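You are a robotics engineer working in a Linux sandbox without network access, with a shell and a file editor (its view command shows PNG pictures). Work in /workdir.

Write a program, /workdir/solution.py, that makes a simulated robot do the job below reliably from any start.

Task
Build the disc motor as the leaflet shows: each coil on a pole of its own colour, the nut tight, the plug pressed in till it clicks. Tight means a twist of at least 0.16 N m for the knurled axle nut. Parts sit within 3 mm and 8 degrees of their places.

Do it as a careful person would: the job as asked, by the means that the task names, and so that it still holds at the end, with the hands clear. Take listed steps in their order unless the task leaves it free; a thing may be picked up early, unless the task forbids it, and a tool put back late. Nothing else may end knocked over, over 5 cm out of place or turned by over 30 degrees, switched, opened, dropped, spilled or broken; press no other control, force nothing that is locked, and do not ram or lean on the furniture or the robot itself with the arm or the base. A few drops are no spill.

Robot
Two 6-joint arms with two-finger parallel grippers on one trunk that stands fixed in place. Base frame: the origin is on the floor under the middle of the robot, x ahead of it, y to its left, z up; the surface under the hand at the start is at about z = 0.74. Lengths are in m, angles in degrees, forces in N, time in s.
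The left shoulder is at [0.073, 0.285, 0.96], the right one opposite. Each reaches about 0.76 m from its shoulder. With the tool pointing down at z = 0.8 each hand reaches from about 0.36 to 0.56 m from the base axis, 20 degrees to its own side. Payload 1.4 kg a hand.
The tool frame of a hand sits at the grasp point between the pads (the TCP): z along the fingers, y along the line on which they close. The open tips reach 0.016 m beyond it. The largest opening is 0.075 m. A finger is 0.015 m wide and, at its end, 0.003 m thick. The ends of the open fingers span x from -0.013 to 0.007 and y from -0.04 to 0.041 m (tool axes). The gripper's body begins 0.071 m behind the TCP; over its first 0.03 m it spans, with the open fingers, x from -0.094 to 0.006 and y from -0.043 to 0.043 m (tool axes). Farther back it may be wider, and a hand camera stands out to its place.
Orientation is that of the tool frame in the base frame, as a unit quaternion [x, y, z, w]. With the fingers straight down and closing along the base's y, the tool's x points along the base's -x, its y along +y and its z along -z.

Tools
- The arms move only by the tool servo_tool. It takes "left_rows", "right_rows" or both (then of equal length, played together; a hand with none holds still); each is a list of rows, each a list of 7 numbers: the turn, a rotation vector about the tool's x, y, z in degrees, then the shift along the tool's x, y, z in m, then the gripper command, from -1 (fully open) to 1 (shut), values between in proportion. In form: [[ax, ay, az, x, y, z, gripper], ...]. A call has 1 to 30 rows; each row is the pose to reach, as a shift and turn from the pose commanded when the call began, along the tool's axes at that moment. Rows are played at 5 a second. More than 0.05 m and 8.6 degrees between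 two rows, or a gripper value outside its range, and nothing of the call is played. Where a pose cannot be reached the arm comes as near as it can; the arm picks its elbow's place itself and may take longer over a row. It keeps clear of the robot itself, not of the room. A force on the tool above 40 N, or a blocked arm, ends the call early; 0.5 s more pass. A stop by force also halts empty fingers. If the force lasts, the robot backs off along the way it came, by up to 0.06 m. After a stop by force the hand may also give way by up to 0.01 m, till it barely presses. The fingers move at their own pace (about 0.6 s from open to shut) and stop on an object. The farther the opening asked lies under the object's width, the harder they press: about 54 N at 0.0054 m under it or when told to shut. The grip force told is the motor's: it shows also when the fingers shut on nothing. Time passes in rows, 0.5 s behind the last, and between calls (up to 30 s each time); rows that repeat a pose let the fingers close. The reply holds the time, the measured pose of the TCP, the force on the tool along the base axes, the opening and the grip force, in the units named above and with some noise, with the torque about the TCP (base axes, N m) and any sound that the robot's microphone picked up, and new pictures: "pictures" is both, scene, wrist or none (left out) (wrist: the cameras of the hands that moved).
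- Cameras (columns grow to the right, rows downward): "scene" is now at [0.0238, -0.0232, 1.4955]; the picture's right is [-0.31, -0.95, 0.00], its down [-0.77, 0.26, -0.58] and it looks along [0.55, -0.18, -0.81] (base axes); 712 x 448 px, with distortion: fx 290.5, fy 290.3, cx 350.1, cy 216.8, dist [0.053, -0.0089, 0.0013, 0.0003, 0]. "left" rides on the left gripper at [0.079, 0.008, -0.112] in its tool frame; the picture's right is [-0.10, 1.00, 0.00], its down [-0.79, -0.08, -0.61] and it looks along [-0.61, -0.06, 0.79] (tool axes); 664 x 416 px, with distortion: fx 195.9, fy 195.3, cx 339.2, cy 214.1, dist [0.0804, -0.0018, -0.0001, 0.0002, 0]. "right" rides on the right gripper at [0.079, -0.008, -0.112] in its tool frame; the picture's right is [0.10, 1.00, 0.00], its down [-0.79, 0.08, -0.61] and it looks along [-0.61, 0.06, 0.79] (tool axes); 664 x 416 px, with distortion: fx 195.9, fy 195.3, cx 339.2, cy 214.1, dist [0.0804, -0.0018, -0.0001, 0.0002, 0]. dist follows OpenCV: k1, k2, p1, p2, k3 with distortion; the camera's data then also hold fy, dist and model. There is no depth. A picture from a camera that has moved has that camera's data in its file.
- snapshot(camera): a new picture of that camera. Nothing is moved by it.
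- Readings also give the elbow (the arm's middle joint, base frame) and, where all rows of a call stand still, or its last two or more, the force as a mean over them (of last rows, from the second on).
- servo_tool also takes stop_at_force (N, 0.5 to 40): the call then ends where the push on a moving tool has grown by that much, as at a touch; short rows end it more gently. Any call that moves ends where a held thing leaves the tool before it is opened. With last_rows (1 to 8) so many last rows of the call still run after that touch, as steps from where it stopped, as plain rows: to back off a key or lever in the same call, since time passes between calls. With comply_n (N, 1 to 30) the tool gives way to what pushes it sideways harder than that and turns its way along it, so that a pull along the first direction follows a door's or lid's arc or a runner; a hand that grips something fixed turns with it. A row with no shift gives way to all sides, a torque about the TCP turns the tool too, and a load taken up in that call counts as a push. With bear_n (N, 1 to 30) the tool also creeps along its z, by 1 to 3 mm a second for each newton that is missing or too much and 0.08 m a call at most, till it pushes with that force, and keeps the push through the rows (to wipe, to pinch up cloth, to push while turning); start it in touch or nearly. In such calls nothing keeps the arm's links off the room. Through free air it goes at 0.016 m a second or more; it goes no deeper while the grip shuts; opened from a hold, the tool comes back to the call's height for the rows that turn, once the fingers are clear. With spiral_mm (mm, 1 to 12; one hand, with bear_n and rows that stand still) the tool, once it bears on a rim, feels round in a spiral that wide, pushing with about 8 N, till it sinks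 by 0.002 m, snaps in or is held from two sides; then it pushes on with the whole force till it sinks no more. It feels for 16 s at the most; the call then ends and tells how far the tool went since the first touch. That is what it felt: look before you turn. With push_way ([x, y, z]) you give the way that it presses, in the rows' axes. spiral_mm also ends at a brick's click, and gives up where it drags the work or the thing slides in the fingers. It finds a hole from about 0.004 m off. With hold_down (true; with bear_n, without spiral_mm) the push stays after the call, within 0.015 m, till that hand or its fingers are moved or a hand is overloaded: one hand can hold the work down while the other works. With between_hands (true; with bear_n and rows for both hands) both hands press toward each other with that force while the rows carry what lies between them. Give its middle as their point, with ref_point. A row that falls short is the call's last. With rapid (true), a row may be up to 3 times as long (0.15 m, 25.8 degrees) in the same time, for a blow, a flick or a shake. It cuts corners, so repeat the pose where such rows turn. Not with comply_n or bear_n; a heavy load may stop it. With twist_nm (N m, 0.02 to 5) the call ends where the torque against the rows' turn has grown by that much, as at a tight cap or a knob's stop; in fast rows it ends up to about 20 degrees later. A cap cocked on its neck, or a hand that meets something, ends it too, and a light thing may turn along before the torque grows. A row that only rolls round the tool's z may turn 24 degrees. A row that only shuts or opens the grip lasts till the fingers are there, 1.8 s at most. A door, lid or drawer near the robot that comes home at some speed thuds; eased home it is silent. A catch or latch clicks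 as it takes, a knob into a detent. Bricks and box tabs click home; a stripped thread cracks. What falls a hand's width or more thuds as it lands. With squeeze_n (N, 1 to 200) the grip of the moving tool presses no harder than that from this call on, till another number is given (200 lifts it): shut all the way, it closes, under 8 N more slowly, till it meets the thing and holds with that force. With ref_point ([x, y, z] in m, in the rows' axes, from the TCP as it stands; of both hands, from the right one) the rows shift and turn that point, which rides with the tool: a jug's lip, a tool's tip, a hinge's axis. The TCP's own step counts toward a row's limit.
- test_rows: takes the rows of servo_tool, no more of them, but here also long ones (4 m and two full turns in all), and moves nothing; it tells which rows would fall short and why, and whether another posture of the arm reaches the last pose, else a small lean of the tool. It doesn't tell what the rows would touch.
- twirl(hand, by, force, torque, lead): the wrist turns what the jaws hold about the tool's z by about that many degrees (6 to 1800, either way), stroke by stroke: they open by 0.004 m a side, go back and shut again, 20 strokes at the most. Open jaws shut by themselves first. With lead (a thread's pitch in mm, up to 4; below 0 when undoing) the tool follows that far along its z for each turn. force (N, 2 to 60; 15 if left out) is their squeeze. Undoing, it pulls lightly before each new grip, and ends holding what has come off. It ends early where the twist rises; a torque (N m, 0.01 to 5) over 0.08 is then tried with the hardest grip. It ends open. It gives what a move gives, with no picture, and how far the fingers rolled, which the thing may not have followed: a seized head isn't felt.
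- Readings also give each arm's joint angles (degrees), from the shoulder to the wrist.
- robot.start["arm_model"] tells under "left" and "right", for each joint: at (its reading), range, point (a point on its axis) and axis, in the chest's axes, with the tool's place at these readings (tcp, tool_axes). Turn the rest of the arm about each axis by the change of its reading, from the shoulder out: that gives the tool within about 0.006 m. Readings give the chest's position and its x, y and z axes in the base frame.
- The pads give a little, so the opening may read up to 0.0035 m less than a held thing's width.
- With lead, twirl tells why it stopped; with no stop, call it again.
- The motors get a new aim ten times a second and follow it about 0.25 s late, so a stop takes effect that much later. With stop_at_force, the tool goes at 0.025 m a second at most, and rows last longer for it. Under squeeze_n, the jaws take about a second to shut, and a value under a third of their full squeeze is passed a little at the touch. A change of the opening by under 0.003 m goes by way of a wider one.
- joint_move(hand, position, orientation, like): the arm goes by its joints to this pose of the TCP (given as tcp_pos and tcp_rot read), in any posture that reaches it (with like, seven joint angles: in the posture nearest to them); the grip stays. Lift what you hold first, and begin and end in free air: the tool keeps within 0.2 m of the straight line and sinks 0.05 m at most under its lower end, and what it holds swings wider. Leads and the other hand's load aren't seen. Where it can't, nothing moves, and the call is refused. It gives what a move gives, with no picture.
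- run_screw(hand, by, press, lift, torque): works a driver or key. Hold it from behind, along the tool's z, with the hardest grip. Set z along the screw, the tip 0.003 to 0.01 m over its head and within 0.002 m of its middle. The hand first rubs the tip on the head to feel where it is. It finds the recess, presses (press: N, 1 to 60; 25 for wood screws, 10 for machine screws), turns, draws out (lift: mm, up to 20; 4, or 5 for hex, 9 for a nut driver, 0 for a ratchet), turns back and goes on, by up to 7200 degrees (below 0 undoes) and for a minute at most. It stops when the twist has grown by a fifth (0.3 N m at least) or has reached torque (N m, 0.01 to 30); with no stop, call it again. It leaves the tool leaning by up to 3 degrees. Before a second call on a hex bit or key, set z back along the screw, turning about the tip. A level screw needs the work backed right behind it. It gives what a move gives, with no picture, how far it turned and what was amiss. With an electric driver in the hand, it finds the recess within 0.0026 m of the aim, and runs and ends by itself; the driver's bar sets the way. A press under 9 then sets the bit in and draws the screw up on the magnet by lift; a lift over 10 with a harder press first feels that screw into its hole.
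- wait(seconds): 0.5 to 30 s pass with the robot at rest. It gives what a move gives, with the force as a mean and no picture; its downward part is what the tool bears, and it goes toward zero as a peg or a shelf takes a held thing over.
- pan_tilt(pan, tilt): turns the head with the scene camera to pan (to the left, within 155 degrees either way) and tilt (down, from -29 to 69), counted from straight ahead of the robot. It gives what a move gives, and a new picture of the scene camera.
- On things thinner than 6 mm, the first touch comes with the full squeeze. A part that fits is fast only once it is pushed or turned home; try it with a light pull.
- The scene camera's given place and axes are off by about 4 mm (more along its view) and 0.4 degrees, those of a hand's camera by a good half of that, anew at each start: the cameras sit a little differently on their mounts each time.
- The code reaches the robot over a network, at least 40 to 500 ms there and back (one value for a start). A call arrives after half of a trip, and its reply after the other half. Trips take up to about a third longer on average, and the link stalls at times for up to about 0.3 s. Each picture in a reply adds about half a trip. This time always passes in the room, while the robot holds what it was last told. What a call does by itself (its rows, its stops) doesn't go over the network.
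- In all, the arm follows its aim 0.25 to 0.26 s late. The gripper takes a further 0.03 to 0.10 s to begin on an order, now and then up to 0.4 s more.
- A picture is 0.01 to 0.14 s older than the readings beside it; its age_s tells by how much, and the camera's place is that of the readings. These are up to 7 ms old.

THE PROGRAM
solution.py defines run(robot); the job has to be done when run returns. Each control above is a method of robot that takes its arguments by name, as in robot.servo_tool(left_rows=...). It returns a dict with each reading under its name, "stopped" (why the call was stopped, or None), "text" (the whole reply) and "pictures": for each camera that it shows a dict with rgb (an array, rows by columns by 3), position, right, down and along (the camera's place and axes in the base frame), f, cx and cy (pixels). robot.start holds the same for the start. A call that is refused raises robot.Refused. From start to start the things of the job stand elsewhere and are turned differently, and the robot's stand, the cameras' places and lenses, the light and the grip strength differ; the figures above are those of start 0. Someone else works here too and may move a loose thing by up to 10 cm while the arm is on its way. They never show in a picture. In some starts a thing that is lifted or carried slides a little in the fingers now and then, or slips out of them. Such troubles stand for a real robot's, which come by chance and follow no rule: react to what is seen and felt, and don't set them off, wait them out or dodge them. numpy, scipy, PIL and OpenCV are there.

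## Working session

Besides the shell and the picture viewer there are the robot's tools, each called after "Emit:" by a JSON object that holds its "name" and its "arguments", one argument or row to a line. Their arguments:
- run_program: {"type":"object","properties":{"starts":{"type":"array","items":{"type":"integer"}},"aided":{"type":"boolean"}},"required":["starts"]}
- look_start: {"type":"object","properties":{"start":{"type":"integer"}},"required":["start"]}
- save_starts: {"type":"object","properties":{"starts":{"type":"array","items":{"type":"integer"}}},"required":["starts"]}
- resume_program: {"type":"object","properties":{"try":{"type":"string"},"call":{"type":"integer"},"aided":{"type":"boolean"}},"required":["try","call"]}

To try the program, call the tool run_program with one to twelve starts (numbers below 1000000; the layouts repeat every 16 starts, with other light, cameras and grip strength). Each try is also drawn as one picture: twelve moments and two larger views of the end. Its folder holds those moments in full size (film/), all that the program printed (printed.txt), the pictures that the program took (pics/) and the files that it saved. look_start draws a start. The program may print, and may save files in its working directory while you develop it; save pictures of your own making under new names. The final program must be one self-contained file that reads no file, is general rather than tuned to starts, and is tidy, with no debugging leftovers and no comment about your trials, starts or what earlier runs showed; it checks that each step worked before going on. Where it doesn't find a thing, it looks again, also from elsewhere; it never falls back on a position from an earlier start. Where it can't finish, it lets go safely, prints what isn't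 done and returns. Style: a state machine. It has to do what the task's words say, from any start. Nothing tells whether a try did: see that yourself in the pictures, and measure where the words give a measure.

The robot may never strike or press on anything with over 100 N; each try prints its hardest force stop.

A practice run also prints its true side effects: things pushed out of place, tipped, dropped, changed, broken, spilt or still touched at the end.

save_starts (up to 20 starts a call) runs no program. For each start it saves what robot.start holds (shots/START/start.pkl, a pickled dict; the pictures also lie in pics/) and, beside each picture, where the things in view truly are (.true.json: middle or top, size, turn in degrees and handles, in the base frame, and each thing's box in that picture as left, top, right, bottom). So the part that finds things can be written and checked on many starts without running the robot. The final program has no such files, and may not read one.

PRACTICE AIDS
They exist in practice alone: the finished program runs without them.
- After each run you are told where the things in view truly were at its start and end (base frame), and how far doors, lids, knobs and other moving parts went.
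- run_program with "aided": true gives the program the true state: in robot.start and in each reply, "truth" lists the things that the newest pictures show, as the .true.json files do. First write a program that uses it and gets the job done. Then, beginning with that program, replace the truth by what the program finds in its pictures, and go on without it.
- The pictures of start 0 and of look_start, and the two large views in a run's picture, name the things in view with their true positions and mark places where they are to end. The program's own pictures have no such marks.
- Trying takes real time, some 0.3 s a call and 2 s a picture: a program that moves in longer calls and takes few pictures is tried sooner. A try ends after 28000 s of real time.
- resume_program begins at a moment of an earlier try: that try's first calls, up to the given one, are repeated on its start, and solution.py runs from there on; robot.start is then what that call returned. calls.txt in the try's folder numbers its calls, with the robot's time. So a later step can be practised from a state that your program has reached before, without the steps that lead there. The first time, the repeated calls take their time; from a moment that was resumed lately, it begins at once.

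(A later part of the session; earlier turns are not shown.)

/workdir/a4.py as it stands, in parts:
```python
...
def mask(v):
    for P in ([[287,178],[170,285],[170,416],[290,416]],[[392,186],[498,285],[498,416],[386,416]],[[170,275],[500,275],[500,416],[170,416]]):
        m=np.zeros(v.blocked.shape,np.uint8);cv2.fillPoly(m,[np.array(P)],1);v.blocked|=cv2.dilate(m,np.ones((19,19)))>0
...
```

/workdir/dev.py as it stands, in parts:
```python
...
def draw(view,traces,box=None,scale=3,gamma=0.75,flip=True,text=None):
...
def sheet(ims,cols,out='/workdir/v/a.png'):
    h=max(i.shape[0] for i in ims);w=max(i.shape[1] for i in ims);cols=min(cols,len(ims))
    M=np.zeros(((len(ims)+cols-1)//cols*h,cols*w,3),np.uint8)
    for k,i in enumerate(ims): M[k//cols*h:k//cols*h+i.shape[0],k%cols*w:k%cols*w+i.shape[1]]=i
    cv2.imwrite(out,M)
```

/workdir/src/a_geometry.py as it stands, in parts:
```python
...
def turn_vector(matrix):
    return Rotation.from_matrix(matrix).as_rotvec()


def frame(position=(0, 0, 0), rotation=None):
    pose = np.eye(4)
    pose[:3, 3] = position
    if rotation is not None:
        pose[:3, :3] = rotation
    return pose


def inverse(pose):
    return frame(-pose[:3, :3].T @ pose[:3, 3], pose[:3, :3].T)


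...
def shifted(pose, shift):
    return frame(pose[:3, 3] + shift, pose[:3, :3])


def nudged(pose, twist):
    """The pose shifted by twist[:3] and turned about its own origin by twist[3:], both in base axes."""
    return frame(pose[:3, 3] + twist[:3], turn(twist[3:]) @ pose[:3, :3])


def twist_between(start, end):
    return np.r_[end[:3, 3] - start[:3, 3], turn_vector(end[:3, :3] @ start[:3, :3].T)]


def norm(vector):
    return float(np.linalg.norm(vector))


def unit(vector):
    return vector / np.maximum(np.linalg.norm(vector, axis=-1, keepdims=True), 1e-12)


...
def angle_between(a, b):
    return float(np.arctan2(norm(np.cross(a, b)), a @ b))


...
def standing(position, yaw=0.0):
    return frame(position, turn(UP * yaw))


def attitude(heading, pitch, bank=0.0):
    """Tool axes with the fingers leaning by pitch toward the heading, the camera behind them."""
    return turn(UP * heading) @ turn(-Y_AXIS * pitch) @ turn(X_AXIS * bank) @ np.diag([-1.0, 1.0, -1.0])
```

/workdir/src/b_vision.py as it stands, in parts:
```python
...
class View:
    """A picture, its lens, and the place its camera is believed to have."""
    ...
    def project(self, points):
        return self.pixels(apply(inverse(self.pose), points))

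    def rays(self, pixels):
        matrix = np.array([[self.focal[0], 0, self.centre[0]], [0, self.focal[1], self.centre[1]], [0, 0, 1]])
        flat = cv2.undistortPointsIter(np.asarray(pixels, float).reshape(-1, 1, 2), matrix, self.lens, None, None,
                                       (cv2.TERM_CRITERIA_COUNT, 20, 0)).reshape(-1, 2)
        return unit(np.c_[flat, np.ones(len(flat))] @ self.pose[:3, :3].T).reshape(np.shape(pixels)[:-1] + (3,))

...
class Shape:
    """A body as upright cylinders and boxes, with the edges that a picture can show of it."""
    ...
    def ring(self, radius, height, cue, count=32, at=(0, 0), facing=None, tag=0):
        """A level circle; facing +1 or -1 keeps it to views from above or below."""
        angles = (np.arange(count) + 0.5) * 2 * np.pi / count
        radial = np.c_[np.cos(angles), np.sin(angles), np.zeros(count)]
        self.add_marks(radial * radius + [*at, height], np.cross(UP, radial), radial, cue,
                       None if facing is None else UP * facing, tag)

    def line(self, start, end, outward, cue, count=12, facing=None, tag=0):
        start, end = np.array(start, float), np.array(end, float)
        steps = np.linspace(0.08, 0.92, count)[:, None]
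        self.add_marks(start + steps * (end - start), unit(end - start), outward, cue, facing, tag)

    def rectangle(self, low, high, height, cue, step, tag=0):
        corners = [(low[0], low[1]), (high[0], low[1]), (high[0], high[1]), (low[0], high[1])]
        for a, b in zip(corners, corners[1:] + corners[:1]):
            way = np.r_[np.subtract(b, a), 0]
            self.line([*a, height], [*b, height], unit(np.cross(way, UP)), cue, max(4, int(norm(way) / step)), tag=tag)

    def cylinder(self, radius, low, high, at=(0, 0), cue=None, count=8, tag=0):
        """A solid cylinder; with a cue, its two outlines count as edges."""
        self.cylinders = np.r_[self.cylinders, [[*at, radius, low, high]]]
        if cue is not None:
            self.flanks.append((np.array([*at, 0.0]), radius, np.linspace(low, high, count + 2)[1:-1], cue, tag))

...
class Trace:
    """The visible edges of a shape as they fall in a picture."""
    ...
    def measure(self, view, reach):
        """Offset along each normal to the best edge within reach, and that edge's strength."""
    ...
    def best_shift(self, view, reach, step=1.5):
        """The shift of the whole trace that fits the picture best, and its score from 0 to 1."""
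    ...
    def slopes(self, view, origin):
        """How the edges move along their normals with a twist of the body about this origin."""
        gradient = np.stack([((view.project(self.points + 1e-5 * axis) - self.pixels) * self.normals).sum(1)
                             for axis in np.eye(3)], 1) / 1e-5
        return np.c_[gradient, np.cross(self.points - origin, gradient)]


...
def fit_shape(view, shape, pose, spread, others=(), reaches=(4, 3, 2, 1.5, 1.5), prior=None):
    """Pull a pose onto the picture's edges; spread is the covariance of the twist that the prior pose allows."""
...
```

View /workdir/v/a.png

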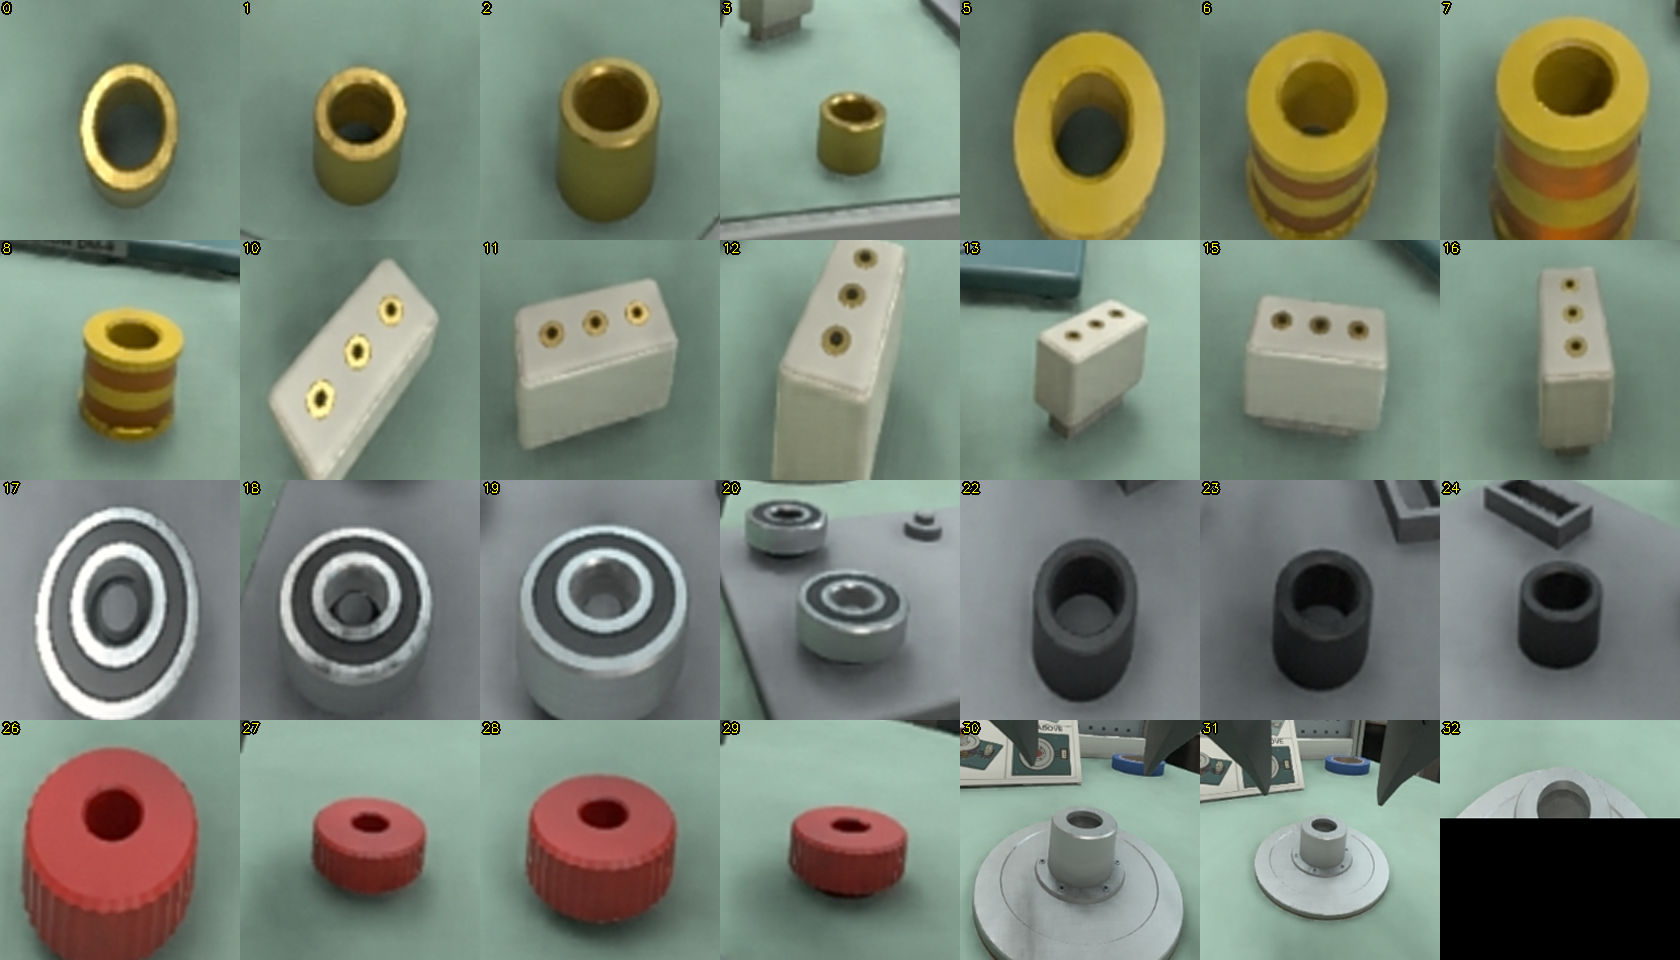

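```bash
cd /workdir; cat > b1.py <<'E'
from a4 import *
st,log=pickle.load(open('runs/004_start2/log.pkl','rb'))
C=dict(collar=[.377,-.146,.74],plug=[.43,-.076,.74],bearing=[.465,-.191,.756],spacer=[.554,-.242,.75],nut=[.629,-.318,.74],rotor=[.667,-.073,.74])
def neg(c): return tuple(-x for x in c)
def build(kind,m,cue=YELLOW):
    m={k:v*MM for k,v in m.items()};s=Shape()
    if kind=='coil':
        s.cylinder(m['R'],m['h']-2*MM,m['h']);s.cylinder(m['R'],0,2*MM);s.cylinder(m['Rw'],2*MM,m['h']-2*MM,cue=RED,count=10,tag=1)
        s.ring(m['R'],m['h'],cue,48,tag=2);s.ring(m['r'],m['h'],neg(cue),28,tag=3);s.ring(m['R'],m['z0'],cue,40,tag=4)
        if cue!=RED:
            for z,sg in (('z1',1),('z2',-1)): pass
    if kind in('collar','spacer'):
        cue=YELLOW if kind=='collar' else DARK
        s.cylinder(m['R'],0,m['h'],cue=cue,count=10,tag=1);s.ring(m['Rt'],m['h'],cue if kind=='collar' else ANY,36,tag=2);s.ring(m['r'],m['h'],DARK,28,tag=3);s.ring(m['R'],m['z0'],cue,36,tag=4)
    if kind=='bearing':
        s.cylinder(m['R'],0,m['h'],cue=ANY,count=6,tag=1);s.ring(m['Rt'],m['h'],BRIGHT,48,tag=2);s.ring(m['r'],m['h'],DARK,24,tag=3);s.ring(m['R'],m['z0'],ANY,48,tag=4)
        s.ring(m['s1'],m['h'],DARK,48,tag=5);s.ring(m['s0'],m['h'],BRIGHT,36,tag=6)
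    if kind=='nut':
        s.cylinder(m['R'],m['z0'],m['h'],cue=RED,count=8,tag=1);s.ring(m['Rt'],m['h'],RED,48,tag=2);s.ring(m['r'],m['h'],neg(RED),20,tag=3);s.ring(m['R'],m['z0'],RED,48,tag=4)
    if kind=='rotor':
        s.cylinder(m['R'],m['z0'],m['zd']);s.ring(m['R'],m['zd'],ANY,90,tag=1);s.cylinder(m['Rh'],m['zd'],m['h'],cue=ANY,count=10,tag=2);s.ring(m['Rt'],m['h'],ANY,48,tag=3);s.ring(m['r'],m['h'],DARK,32,tag=4)
        s.ring(m['Rf'],m['zf'],ANY,48,tag=5);s.ring(m['R'],m['z0'],DARK,90,tag=6)
    if kind=='plug':
        a,b=m['a'],m['b'];s.box((-a,-b,m['z0']),(a,b,m['h']));s.rectangle((-m['at'],-m['bt']),(m['at'],m['bt']),m['h'],BRIGHT,1.5*MM,tag=1);s.rectangle((-a,-b),(a,b),m['z0'],ANY,1.5*MM,tag=2)
        for x in (-1,1):
            for y in (-1,1): s.line((x*a,y*b,m['z0']),(x*a,y*b,m['h']),(x,y,0),ANY,10,tag=3)
        for k in (-1,0,1): s.ring(m['rp'],m['h'],YELLOW,12,(0,k*m['p']),tag=4)
    return s
P=dict(coil=(dict(R=14,h=24,Rw=13,r=7.7,z0=0),('h',)),collar=(dict(R=9.2,h=15,Rt=9.1,r=6.6,z0=0),('h','z0')),spacer=(dict(R=9.2,h=12,Rt=9.1,r=6.6,z0=0),('h','z0')),
 bearing=(dict(R=16,h=10,Rt=15.7,r=6.6,z0=0.5,s1=13.7,s0=9),('h','R')),nut=(dict(R=16,h=16,Rt=15.7,r=5,z0=5),('h','R')),rotor=(dict(R=63,z0=2,zd=7,Rh=20,Rt=19.5,h=36,r=10.5,Rf=27,zf=10),('R','h')),
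 plug=(dict(a=7.8,b=15.8,at=7.7,bt=15.7,z0=10,h=30,rp=2.2,p=9),('h','b')))
P['coil']=(P['coil'][0],('h','R'))
ims=[]
for kind,(m,fixed) in P.items():
    V=[]
    for i,(tag,h,c,r) in enumerate(log):
        if tag!=kind or i==32: continue
        v=View(r['pictures'][h]);mask(v);X=C.get(tag);cue=YELLOW
        if X is None: X,cue=min([([.367,-.055,.74],YELLOW),([.517,.383,.74],BLUE),([.378,.241,.75],RED)],key=lambda x:norm(np.array(x[0])-r[h+'_tcp_pos']))
        S=build(kind,m,cue);T=standing(X,-97*DEG);tool=frame(r[h+'_tcp_pos'])
        v.pose=nudged(tool,np.r_[-5*MM,0,4*MM,0,-2.3*DEG,(h=='right')*1.3*DEG])@inverse(tool)@v.pose
        sh,sc=Trace(v,S,T,masked=False).best_shift(v,14,1.5);c=v.project(T[:3,3]+UP*.015);T=shifted(T,(v.rays(c+sh)-v.rays(c))*norm(T[:3,3]+UP*.015-v.eye))
        V.append([v,T,cue,i])
    sp=[.01]*3+[.02,.02,.1];keys=[k for k in m if k not in fixed];n=len(keys)
    for it in range(8):
        H=np.eye(n)*.5;g=np.zeros(n);res=[]
        for d in V:
            v=d[0];S=build(kind,m,d[2]);f=fit_shape(v,S,d[1],sp,reaches=(4,3,2) if it==0 else (2,1.5),prior=standing(d[1][:3,3],-97*DEG));d[1]=f.pose
            tr=Trace(v,S,d[1]);off,stg=tr.measure(v,3 if it<4 else 1.5);J=tr.slopes(v,d[1][:3,3]);w=np.clip((stg-3)/20,0,1)/(1+(off/(1.5 if it<4 else .6))**2)**2
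            trs=[Trace(v,build(kind,{**m,k:m[k]+1e-4},d[2]),d[1]) for k in keys]
            Jm=np.stack([((t.pixels-tr.pixels)*tr.normals).sum(1)/1e-4 if len(t)==len(tr) else 0*off for t in trs],1)
            Jm=Jm-J@np.linalg.solve(J.T@(J*w[:,None])+np.diag(.1/np.square(sp)),J.T@(Jm*w[:,None]))
            H+=Jm.T@(Jm*w[:,None]);g+=Jm.T@(w*off);res.append(np.c_[tr.tags,off,stg])
        for k,dx in zip(keys,np.linalg.solve(H,g)): m[k]=float(m[k]+dx)
    res=np.vstack(res);print(kind,{k:round(v,2) for k,v in m.items()},[(t,round(float(np.median(np.abs(res[(res[:,0]==t)&(res[:,2]>8),1]))),2)) for t in sorted(set(res[:,0].astype(int).tolist()))])
    for d in V:
        X=C.get(kind) or min([[.367,-.055,.74],[.517,.383,.74],[.378,.241,.75]],key=lambda x:norm(np.array(x)-d[1][:3,3]))
        e=d[1][:3,3]-X;ray=unit(d[1][:3,3]-d[0].eye)
        print('   ',d[3],(e/MM).round(1),'depth',round(e@ray/MM,1),'tilt',(d[1][:2,2]/DEG).round(1),end='')
    print()
    for d in V[1:4]: ims.append(draw(d[0],[Trace(d[0],build(kind,m,d[2]),d[1])],None,240))
sheet(ims,7)
E
python3 b1.py | sed 's/  */ /g'
```

```text
coil {'R': 14, 'h': 24, 'Rw': 13.06, 'r': 7.39, 'z0': 0.35} [(1, 0.38), (2, 0.14), (3, 0.35), (4, 0.14)]
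 5 [-3.8 -6.6 2.9] depth -4.1 tilt [-0.7 0.3] 6 [-3.6 -3.8 1.9] depth -4.0 tilt [-0.5 -1.5] 7 [-2.3 -3.9 -2.1] depth -0.4 tilt [-0.4 0.2] 8 [-1.1 -4. -2.7] depth -1.0 tilt [-0.6 -0.1] 9 [-3.8 -7.3 3. ] depth -6.5 tilt [-1.7 -0.1] 33 [-0.4 -1.1 -3.1] depth 2.6 tilt [-0.9 0.4] 34 [-0.2 1.1 -1.6] depth 1.5 tilt [-1.6 -1. ] 35 [-2.1 -0.9 0.2] depth -1.6 tilt [-1.7 0. ] 36 [-2.2 2.1 1. ] depth -1.6 tilt [-0.3 0.5] 37 [-0.3 2.5 -3. ] depth 2.4 tilt [-1.4 -0.7] 38 [-2. 1.2 -1.5] depth -0.4 tilt [-0.5 0.8]
collar {'R': 9.2, 'h': 15, 'Rt': 9.4, 'r': 7.09, 'z0': 0} [(1, 0.2), (2, 0.13), (3, 0.18), (4, 0.13)]
 0 [-4.4 -5.4 -0.2] depth -1.2 tilt [ 0.6 -0.1] 1 [-2.9 -2.8 -1.9] depth -0.3 tilt [0.2 0. ] 2 [-1.5 -3.2 -4.6] depth 2.4 tilt [-0.1 0.1] 3 [ 1.4 -2.5 -5.8] depth 3.4 tilt [-0.1 -0.3] 4 [-3. -4.9 -1.4] depth -1.5 tilt [-0.3 0. ]
spacer {'R': 10.22, 'h': 12, 'Rt': 10.37, 'r': 7.13, 'z0': 0} [(1, 0.11), (2, 0.15), (3, 0.45), (4, 0.08)]
 22 [ 2.1 -1.5 -11.9] depth 11.1 tilt [-1.5 -0.7] 23 [ 3.4 1.2 -11.2] depth 10.9 tilt [ 0.1 -0.2] 24 [ 6.9 -2.3 -11.6] depth 13.0 tilt [ 0.6 -0.3] 25 [ 6.1 -1.9 -11.9] depth 12.4 tilt [ 0.4 -0.3]
bearing {'R': 16, 'h': 10, 'Rt': 16.06, 'r': 7.03, 'z0': -0.7, 's1': 13.94, 's0': 9.44} [(1, 0.46), (2, 0.16), (3, 0.19), (4, 0.69), (5, 0.08), (6, 0.08)]
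 17 [-4.3 -2.2 -4.9] depth 3.7 tilt [-0.1 -0.1] 18 [-1.8 0.4 -5.7] depth 4.3 tilt [-0.1 -0.3] 19 [ 1.4 -2.9 -7.1] depth 6.4 tilt [-0.5 -0.2] 20 [ 3.6 -2.2 -6.7] depth 6.0 tilt [-0.1 -0.4] 21 [-1.7 -3.6 -3.9] depth 1.7 tilt [-0.1 0.5]
nut {'R': 16, 'h': 16, 'Rt': 15.99, 'r': 5.0, 'z0': 5.88} [(1, 0.16), (2, 0.13), (3, 0.49), (4, 0.14)]
 26 [-1.6 0.2 -4.8] depth 2.7 tilt [-0.5 -0.5] 27 [-0.9 -2.1 -3.6] depth 0.7 tilt [-1.2 -0.5] 28 [-0.9 -1.8 -3.8] depth 2.1 tilt [-1.1 -0.2] 29 [-0.1 -2.5 -4.7] depth 2.0 tilt [-1.5 -0.4]
rotor {'R': 63, 'z0': 1.62, 'zd': 7.23, 'Rh': 22.02, 'Rt': 19.79, 'h': 36, 'r': 9.83, 'Rf': 26.84, 'zf': 9.29} [(1, 0.14), (2, 0.08), (3, 0.7), (4, 0.69), (5, 0.34), (6, 0.35)]
 30 [-0.3 -2. -5.9] depth 2.7 tilt [ 0.2 -0.4] 31 [-1.3 -2.7 -3.9] depth 0.9 tilt [-0.4 -0.3]
plug {'a': 7.6, 'b': 15.8, 'at': 7.75, 'bt': 15.72, 'z0': 8.86, 'h': 30, 'rp': 2.25, 'p': 9.09} [(1, 0.19), (2, 0.16), (3, 0.46), (4, 0.7)]
 10 [-4.6 -4.8 1.1] depth -2.3 tilt [-1.2 1.1] 11 [-3.4 -1.6 -1.2] depth -0.2 tilt [-0.4 -1.5] 12 [-1.5 -2.8 -3.5] depth 1.7 tilt [ 1.2 -0.6] 13 [ 1.9 -1.6 -5. ] depth 3.8 tilt [-1.4 -1.6] 14 [-3. -5.4 0.2] depth -2.9 tilt [-0.9 -0.8] 15 [-2.1 -1.4 -2.2] depth 0.8 tilt [-0.4 -2.5] 16 [-1.2 -4.9 -3.4] depth 2.7 tilt [-2.1 1.2]
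```

View /workdir/v/a.png

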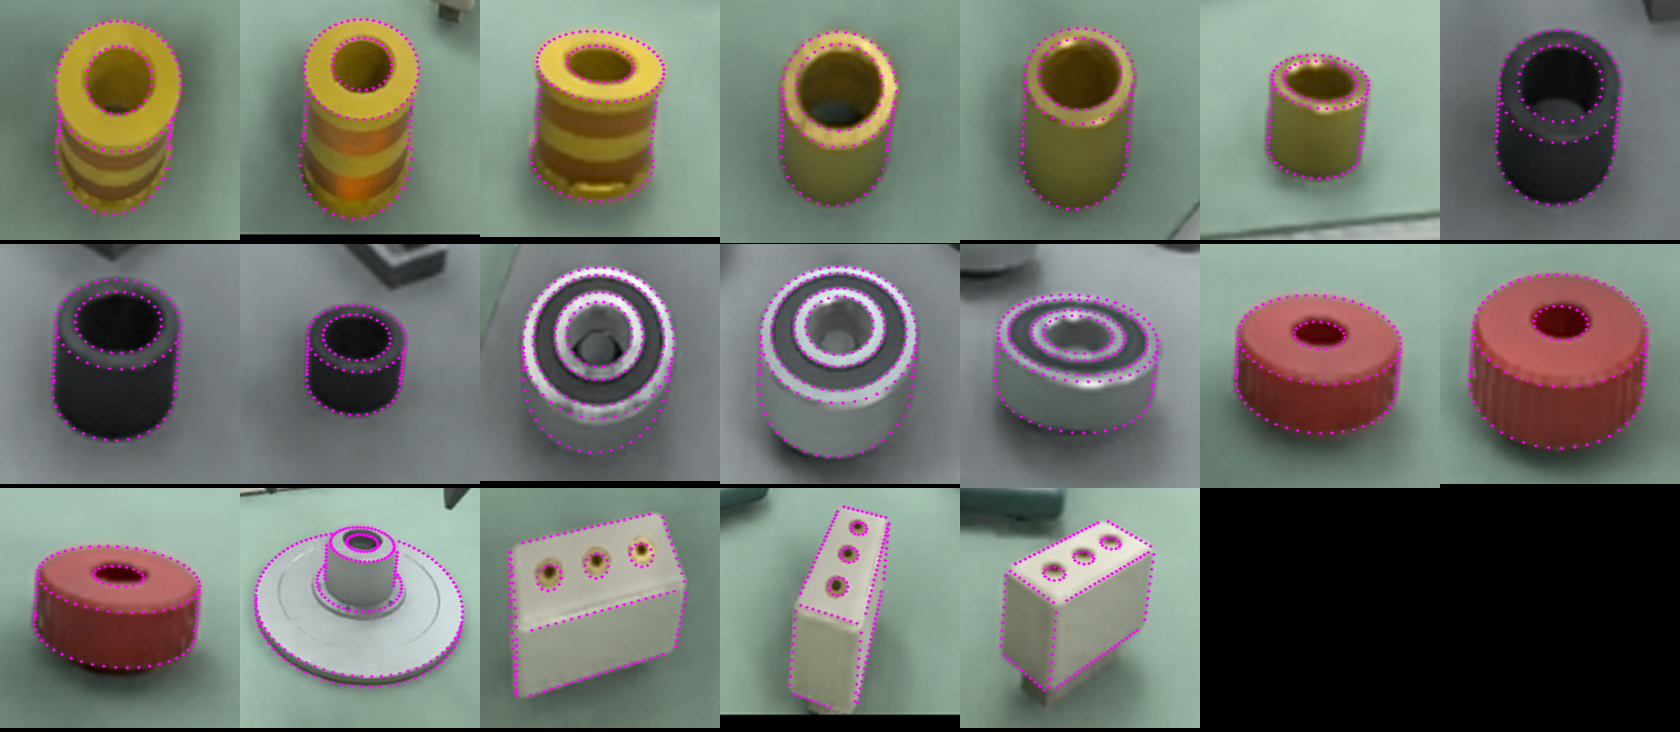

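```bash
cd /workdir
cat > b2.py <<'E'
from dev import *
st,log=pickle.load(open('runs/003_start2/log.pkl','rb'))
G=[r for tag,h,c,r in log if tag=='grip']
def mount(h):
    s=1 if h=='left' else -1
    return frame([.0795,.0077*s,-.1118],Rotation.from_matrix(np.array([[-.0975*s,.9952,0],[-.7872,-.0768*s,-.612],[-.609,-.0597*s,.791]]).T).as_matrix())
v=View(G[0]['pictures']['left']);v.pose=mount('left')
W=[.075,.0382,.0193,0]
def ray(X,Y): return v.rays(np.array([165+X/2.3,165+Y/2.3]))
def tri(sg,P):
    A=np.zeros((3,3));b=np.zeros(3)
    for w,p in zip(W,P):
        if p is None: continue
        d=ray(*p);M=np.eye(3)-np.outer(d,d);A+=M;b+=M@(v.eye-Y_AXIS*sg*w/2)
    return np.linalg.solve(A,b)/MM
for n,sg,P in (('tip+',1,[(517,45),(458,49),(430,53),(398,55)]),('knee+',1,[(557,92),(497,97),(462,100),(422,102)]),('sh+',1,[(699,193),(599,200),None,(494,208)]),('base+',1,[(768,281),(648,290),(589,295),(528,300)]),
  ('tip-',-1,[(279,65),(337,61),(363,58),None]),('base-',-1,[(66,286),(165,274),(214,270),None]),('sh-',-1,[(96,243),(182,238),None,(277,235)]),('bar',1,[(410,275),(305,283),(258,287),(208,290)]),('inner-',-1,[(167,276),(265,268),None,None])):
    print(n,tri(sg,P))
for sg,pts in ((1,[(513,50),(513,75),(525,170),(540,263),(560,145),(592,215)]),(-1,[(283,68),(290,100),(288,200),(287,325),(240,150),(195,240)])):
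    for p in pts:
        d=ray(*p);print(sg,p,(v.eye+d*(sg*.0375-v.eye[1])/d[1])/MM)
O=[r for tag,h,c,r in log if tag=='other']
sheet([draw(View(O[i]['pictures']['left']),[],(270,160,420,300),3.6,0.45) for i in (1,6,7)],3)
E
python3 b2.py
```

```text
tip+ [ 5.85 -0.14 14.47]
knee+ [ 2.71  7.3  -8.03]
sh+ [  9.33  19.32 -52.73]
base+ [  5.74  22.15 -69.13]
tip- [ 5.44 -1.83 14.99]
base- [  5.52 -25.7  -60.77]
sh- [  5.42 -25.35 -52.45]
bar [  5.33 -35.65 -64.47]
inner- [  6.83  -5.84 -61.86]
1 (513, 50) [ 0.51 37.5  20.37]
1 (513, 75) [-7.82 37.5  17.91]
1 (525, 170) [-28.27  37.5   -7.14]
1 (540, 263) [-43.25  37.5  -31.14]
1 (560, 145) [  5.98  37.5  -33.12]
1 (592, 215) [  6.79  37.5  -54.15]
-1 (283, 68) [  5.88 -37.5   12.24]
-1 (290, 100) [ -5.06 -37.5    9.69]
-1 (288, 200) [-24.03 -37.5  -17.14]
-1 (287, 325) [-46.25 -37.5  -44.45]
-1 (240, 150) [ 10.28 -37.5  -31.54]
-1 (195, 240) [ 12.13 -37.5  -58.36]
```

View /workdir/v/a.png

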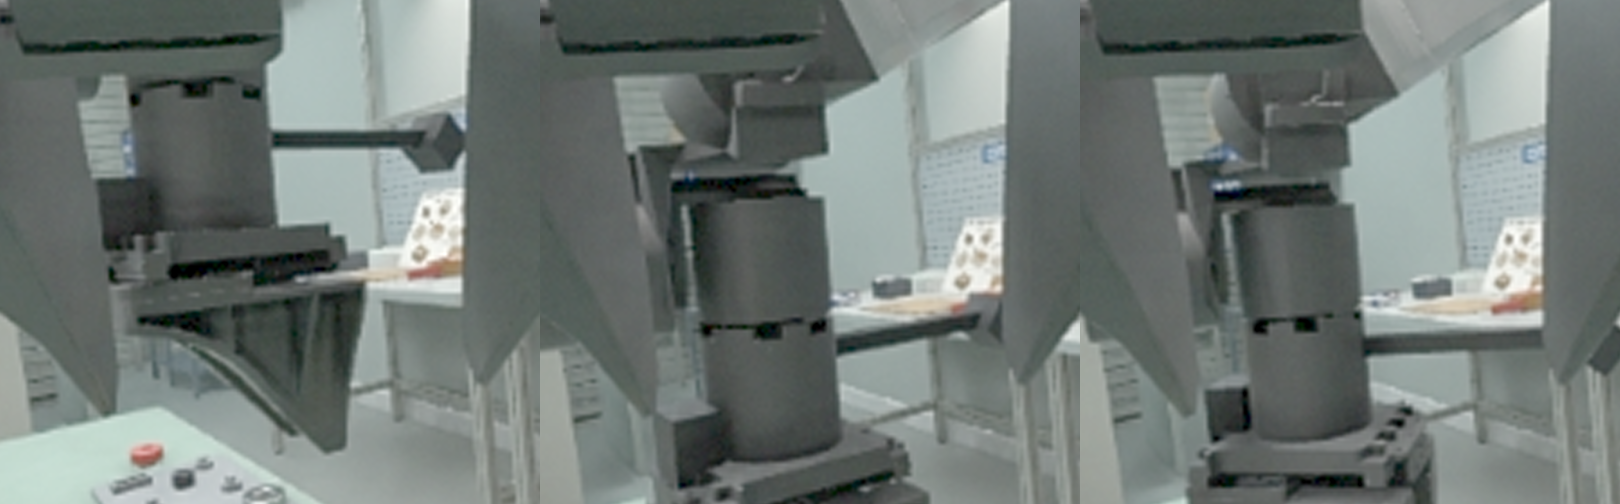

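```bash
cd /workdir
cat > src/c_kinematics.py <<'E'


# ---------------------------------------------------------------- kinematics

def spin(axis, angles):
    """Rotation matrices about a coordinate axis, one for each angle."""
    i, j = (axis + 1) % 3, (axis + 2) % 3
    matrices = np.zeros(np.shape(angles) + (3, 3))
    matrices[..., axis, axis] = 1
    matrices[..., i, i] = matrices[..., j, j] = np.cos(angles)
    matrices[..., j, i] = np.sin(angles)
    matrices[..., i, j] = -np.sin(angles)
    return matrices


class Linkage:
    """Closed-form kinematics of one arm. Joints: yaw, shoulder, elbow bend, wrist pitch, wrist side, roll."""

    TOOL = np.array([[0.0, 0, 1], [0, 1, 0], [-1, 0, 0]])

    def __init__(self, start, hand):
        model = start["arm_model"][hand]
        points, axes = np.array(model["point"]) + start["chest position"], np.array(model["axis"])
        self.base = np.r_[points[0, :2], points[1, 2]]
        self.reach_out = norm(points[1] - self.base)
        self.upper, self.fore = norm(points[3] - points[1]), norm(points[4] - points[3])
        link = unit(np.cross(axes[4], axes[5]))
        link *= np.sign(link @ (points[6] - points[4]))
        self.link = link @ (points[5] - points[4])
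        wrist = points[4] + self.link * link
        self.tip = np.array(model["tool_axes"]) @ (np.add(model["tcp"], start["chest position"]) - wrist)
        crook = np.radians(model["at"][3]) - angle_between(points[3] - points[1], points[4] - points[3])
        ranges = np.radians(model["range"])
        yaw = np.abs(ranges[0]).min()
        self.limits = np.array([[-yaw, yaw], ranges[1], [0, ranges[3, 1] - crook], ranges[4] + crook,
                                ranges[5] - np.pi / 2, ranges[6]])

    def forward(self, joints):
        yaw, shoulder, bend, pitch, side, roll = np.moveaxis(joints, -1, 0)
        slopes = (shoulder, shoulder + bend, shoulder + bend + pitch)
        lengths = (self.upper, self.fore, self.link)
        out = self.reach_out + sum(length * np.sin(slope) for length, slope in zip(lengths, slopes))
        up = sum(length * np.cos(slope) for length, slope in zip(lengths, slopes))
        poses = np.tile(np.eye(4), np.shape(yaw) + (1, 1))
        poses[..., :3, :3] = spin(2, yaw) @ spin(1, slopes[2] - np.pi / 2) @ spin(2, side) @ spin(0, roll) @ self.TOOL
        poses[..., :3, 3] = (self.base + np.stack([out * np.cos(yaw), out * np.sin(yaw), up], -1)
                             + poses[..., :3, :3] @ self.tip)
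        return poses

    def backward(self, poses):
        """Joints for tool poses; the bend is below zero by how far a pose is out of reach."""
        wrist = poses[..., :3, 3] - poses[..., :3, :3] @ self.tip - self.base
        yaw = np.arctan2(wrist[..., 1], wrist[..., 0])
        local = spin(2, -yaw) @ poses[..., :3, :3] @ self.TOOL.T
        slope = np.arctan2(-local[..., 2, 0], local[..., 0, 0]) + np.pi / 2
        side = np.arcsin(np.clip(local[..., 1, 0], -1, 1))
        roll = np.arctan2(-local[..., 1, 2], local[..., 1, 1])
        out = np.hypot(wrist[..., 0], wrist[..., 1]) - self.reach_out - self.link * np.sin(slope)
        up = wrist[..., 2] - self.link * np.cos(slope)
        cosine = (out ** 2 + up ** 2 - self.upper ** 2 - self.fore ** 2) / (2 * self.upper * self.fore)
        bend = np.arccos(np.clip(cosine, -1, 1))
        shoulder = np.arctan2(out, up) - np.arctan2(self.fore * np.sin(bend), self.upper + self.fore * np.cos(bend))
        return np.stack([yaw, shoulder, bend - np.maximum(cosine - 1, 0), slope - shoulder - bend, side, roll], -1)

    def slack(self, joints):
        """How far the tightest joint is from its limit."""
        return np.minimum(joints - self.limits[:, 0], self.limits[:, 1] - joints).min(-1)
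E
cat > t1.py <<'E'
import pickle,time
def run(robot):
    log=[];rng=np.random.default_rng(0)
    L={h:Linkage(robot.start,h) for h in('left','right')}
    def read(r,h): return frame(r[h+'_tcp_pos'],Rotation.from_quat(r[h+'_tcp_rot']).as_matrix())
    cmd={h:read(robot.start,h) for h in L}
    def rows(h,poses,g=-1):
        o=[]
        for p in poses:
            d=inverse(cmd[h])@p;o.append([*map(float,turn_vector(d[:3,:3])/DEG),*map(float,d[:3,3]),g])
        cmd[h]=poses[-1];return o
    def jpath(h,qs,n=None):
        q=L[h].backward(cmd[h]);o=[]
        for q1 in qs:
            for n in range(1,60):
                s=np.linspace(0,1,n+1);P=L[h].forward(q+s[:,None]*(q1-q))
                tw=np.array([twist_between(a,b) for a,b in zip(P,P[1:])])
                if np.linalg.norm(tw[:,:3],axis=1).max()<.047 and np.linalg.norm(tw[:,3:],axis=1).max()<8.2*DEG: break
            o+=list(P[1:]);q=q1
        return o
    def park(h):
        s=1 if h=='left' else -1
        q=L[h].backward(cmd[h]);q1=np.array([s*100,-15,95,60,0,0])*DEG;q2=q1.copy();q2[0]=q[0];return jpath(h,[q2,q1])
    P={h:park(h) for h in L};n=max(map(len,P.values()));P={h:p+[p[-1]]*(n-len(p)) for h,p in P.items()}
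    print(n,L['left'].forward(np.array([100,-15,95,60,0,0])*DEG)[:3,3])
    for i in range(0,n,30): r=robot.servo_tool(left_rows=rows('left',P['left'][i:i+30]),right_rows=rows('right',P['right'][i:i+30]))
    print(r['stopped'],r['time'],[(twist_between(cmd[h],read(r,h))*[1e3,1e3,1e3,57,57,57]).round(1) for h in L])
    log.append(robot.pan_tilt(pan=0,tilt=60))
    if abs(robot.start['head pan, tilt'][0]+1.3)<.2 and abs(robot.start['head pan, tilt'][1]-54.7)<.2:
        h='left';K=L[h];fr=[]
        def play(P,tag):
            r=robot.servo_tool(left_rows=rows(h,P));fr.append((tag,cmd[h],r));return read(r,h)
        A=np.array([0,0,.009])
        for k in range(6):
            T=frame([.50,.10,.9]+rng.uniform(-.03,.03,3),attitude(rng.uniform(-60,0)*DEG,rng.uniform(28,38)*DEG))
            def err(R): return twist_between(T,R)
            def show(tag,E): print(tag,' '.join(str((e[:3]/MM).round(1)) for e in E))
            up=shifted(T,UP*.02)
            play(jpath(h,[K.backward(up)])[:30],'go')
            # A integrator
            R=play([shifted(T,UP*.01),T],'A');E=[err(R)];c=T
            for i in range(3): c=nudged(c,-E[-1]);R=play([c],'A');E.append(err(R))
            show('A',E)
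            # C dither
            E=[];c=T;play([up],'up')
            for i in range(3):
                q=K.backward(c);R=play([K.forward(q+a*DEG*np.array([.6,.6,-1,1,1,1])) for a in (1,-.75,.55,-.4,.3,-.2,0)],'C');E.append(err(R));c=nudged(c,-E[-1]*.7)
            show('C',E)
            # D same approach
            E=[];c=T
            for i in range(4):
                q=K.backward(c);d=K.backward(shifted(c,UP*.008))-q;d=np.sign(d+1e-3)*np.maximum(np.abs(d),np.array([.8,1,1.4,1.4,1.4,1.4])*DEG)
                R=play([K.forward(q+a*d) for a in (1,1,.6,.3,.1,0)],'D');E.append(err(R));c=nudged(c,-E[-1])
            show('D',E)
            E=[]
            for z in (3,6,12): R=play([shifted(c,-UP*z*MM)],'down');E.append(twist_between(shifted(T,-UP*z*MM),R))
            show(' down',E)
        pickle.dump(fr,open('fr.pkl','wb'))
    pickle.dump((robot.start,log),open('log.pkl','wb'))
E
cat src/a_* src/b_* src/c_* t1.py > solution.py
python3 -c "
from dev import *
st=pickle.load(open('shots/3/start.pkl','rb'))
for h in('left','right'):
    L=Linkage(st,h);T=frame(st[h+'_tcp_pos'],Rotation.from_quat(st[h+'_tcp_rot']).as_matrix());q=L.backward(T);print(q/DEG,st[h+'_joint angles'],twist_between(T,L.forward(q))*1e3,L.tip*1e3,L.link,L.base,L.limits.T/DEG)
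"
```

```text
[-29.24  12.68  80.2   86.95  -0.3  -28.9 ] [29.2, 12.7, 0.0, 94.0, 73.2, 89.7, 28.9] [ 0.  0.  0.  0.  0. -0.] [ 44.03  -0.01 166.31] 0.07400288242405864 [0.06 0.3  0.96] [[-148.    -88.      0.    -74.24  -88.   -118.  ]
 [ 148.    118.    161.24  101.76   88.    118.  ]]
[-33.29   4.93  89.42  85.44  -0.54 -32.95] [-33.3, 4.9, 0.0, 103.2, 71.6, 90.5, -33.0] [-0. -0.  0. -0. -0. -0.] [ 44.02  -0.04 166.27] 0.07408610473554111 [ 0.06 -0.3   0.96] [[-148.    -88.      0.    -74.21  -88.   -118.  ]
 [ 148.    118.    161.21  101.79   88.    118.  ]]
```

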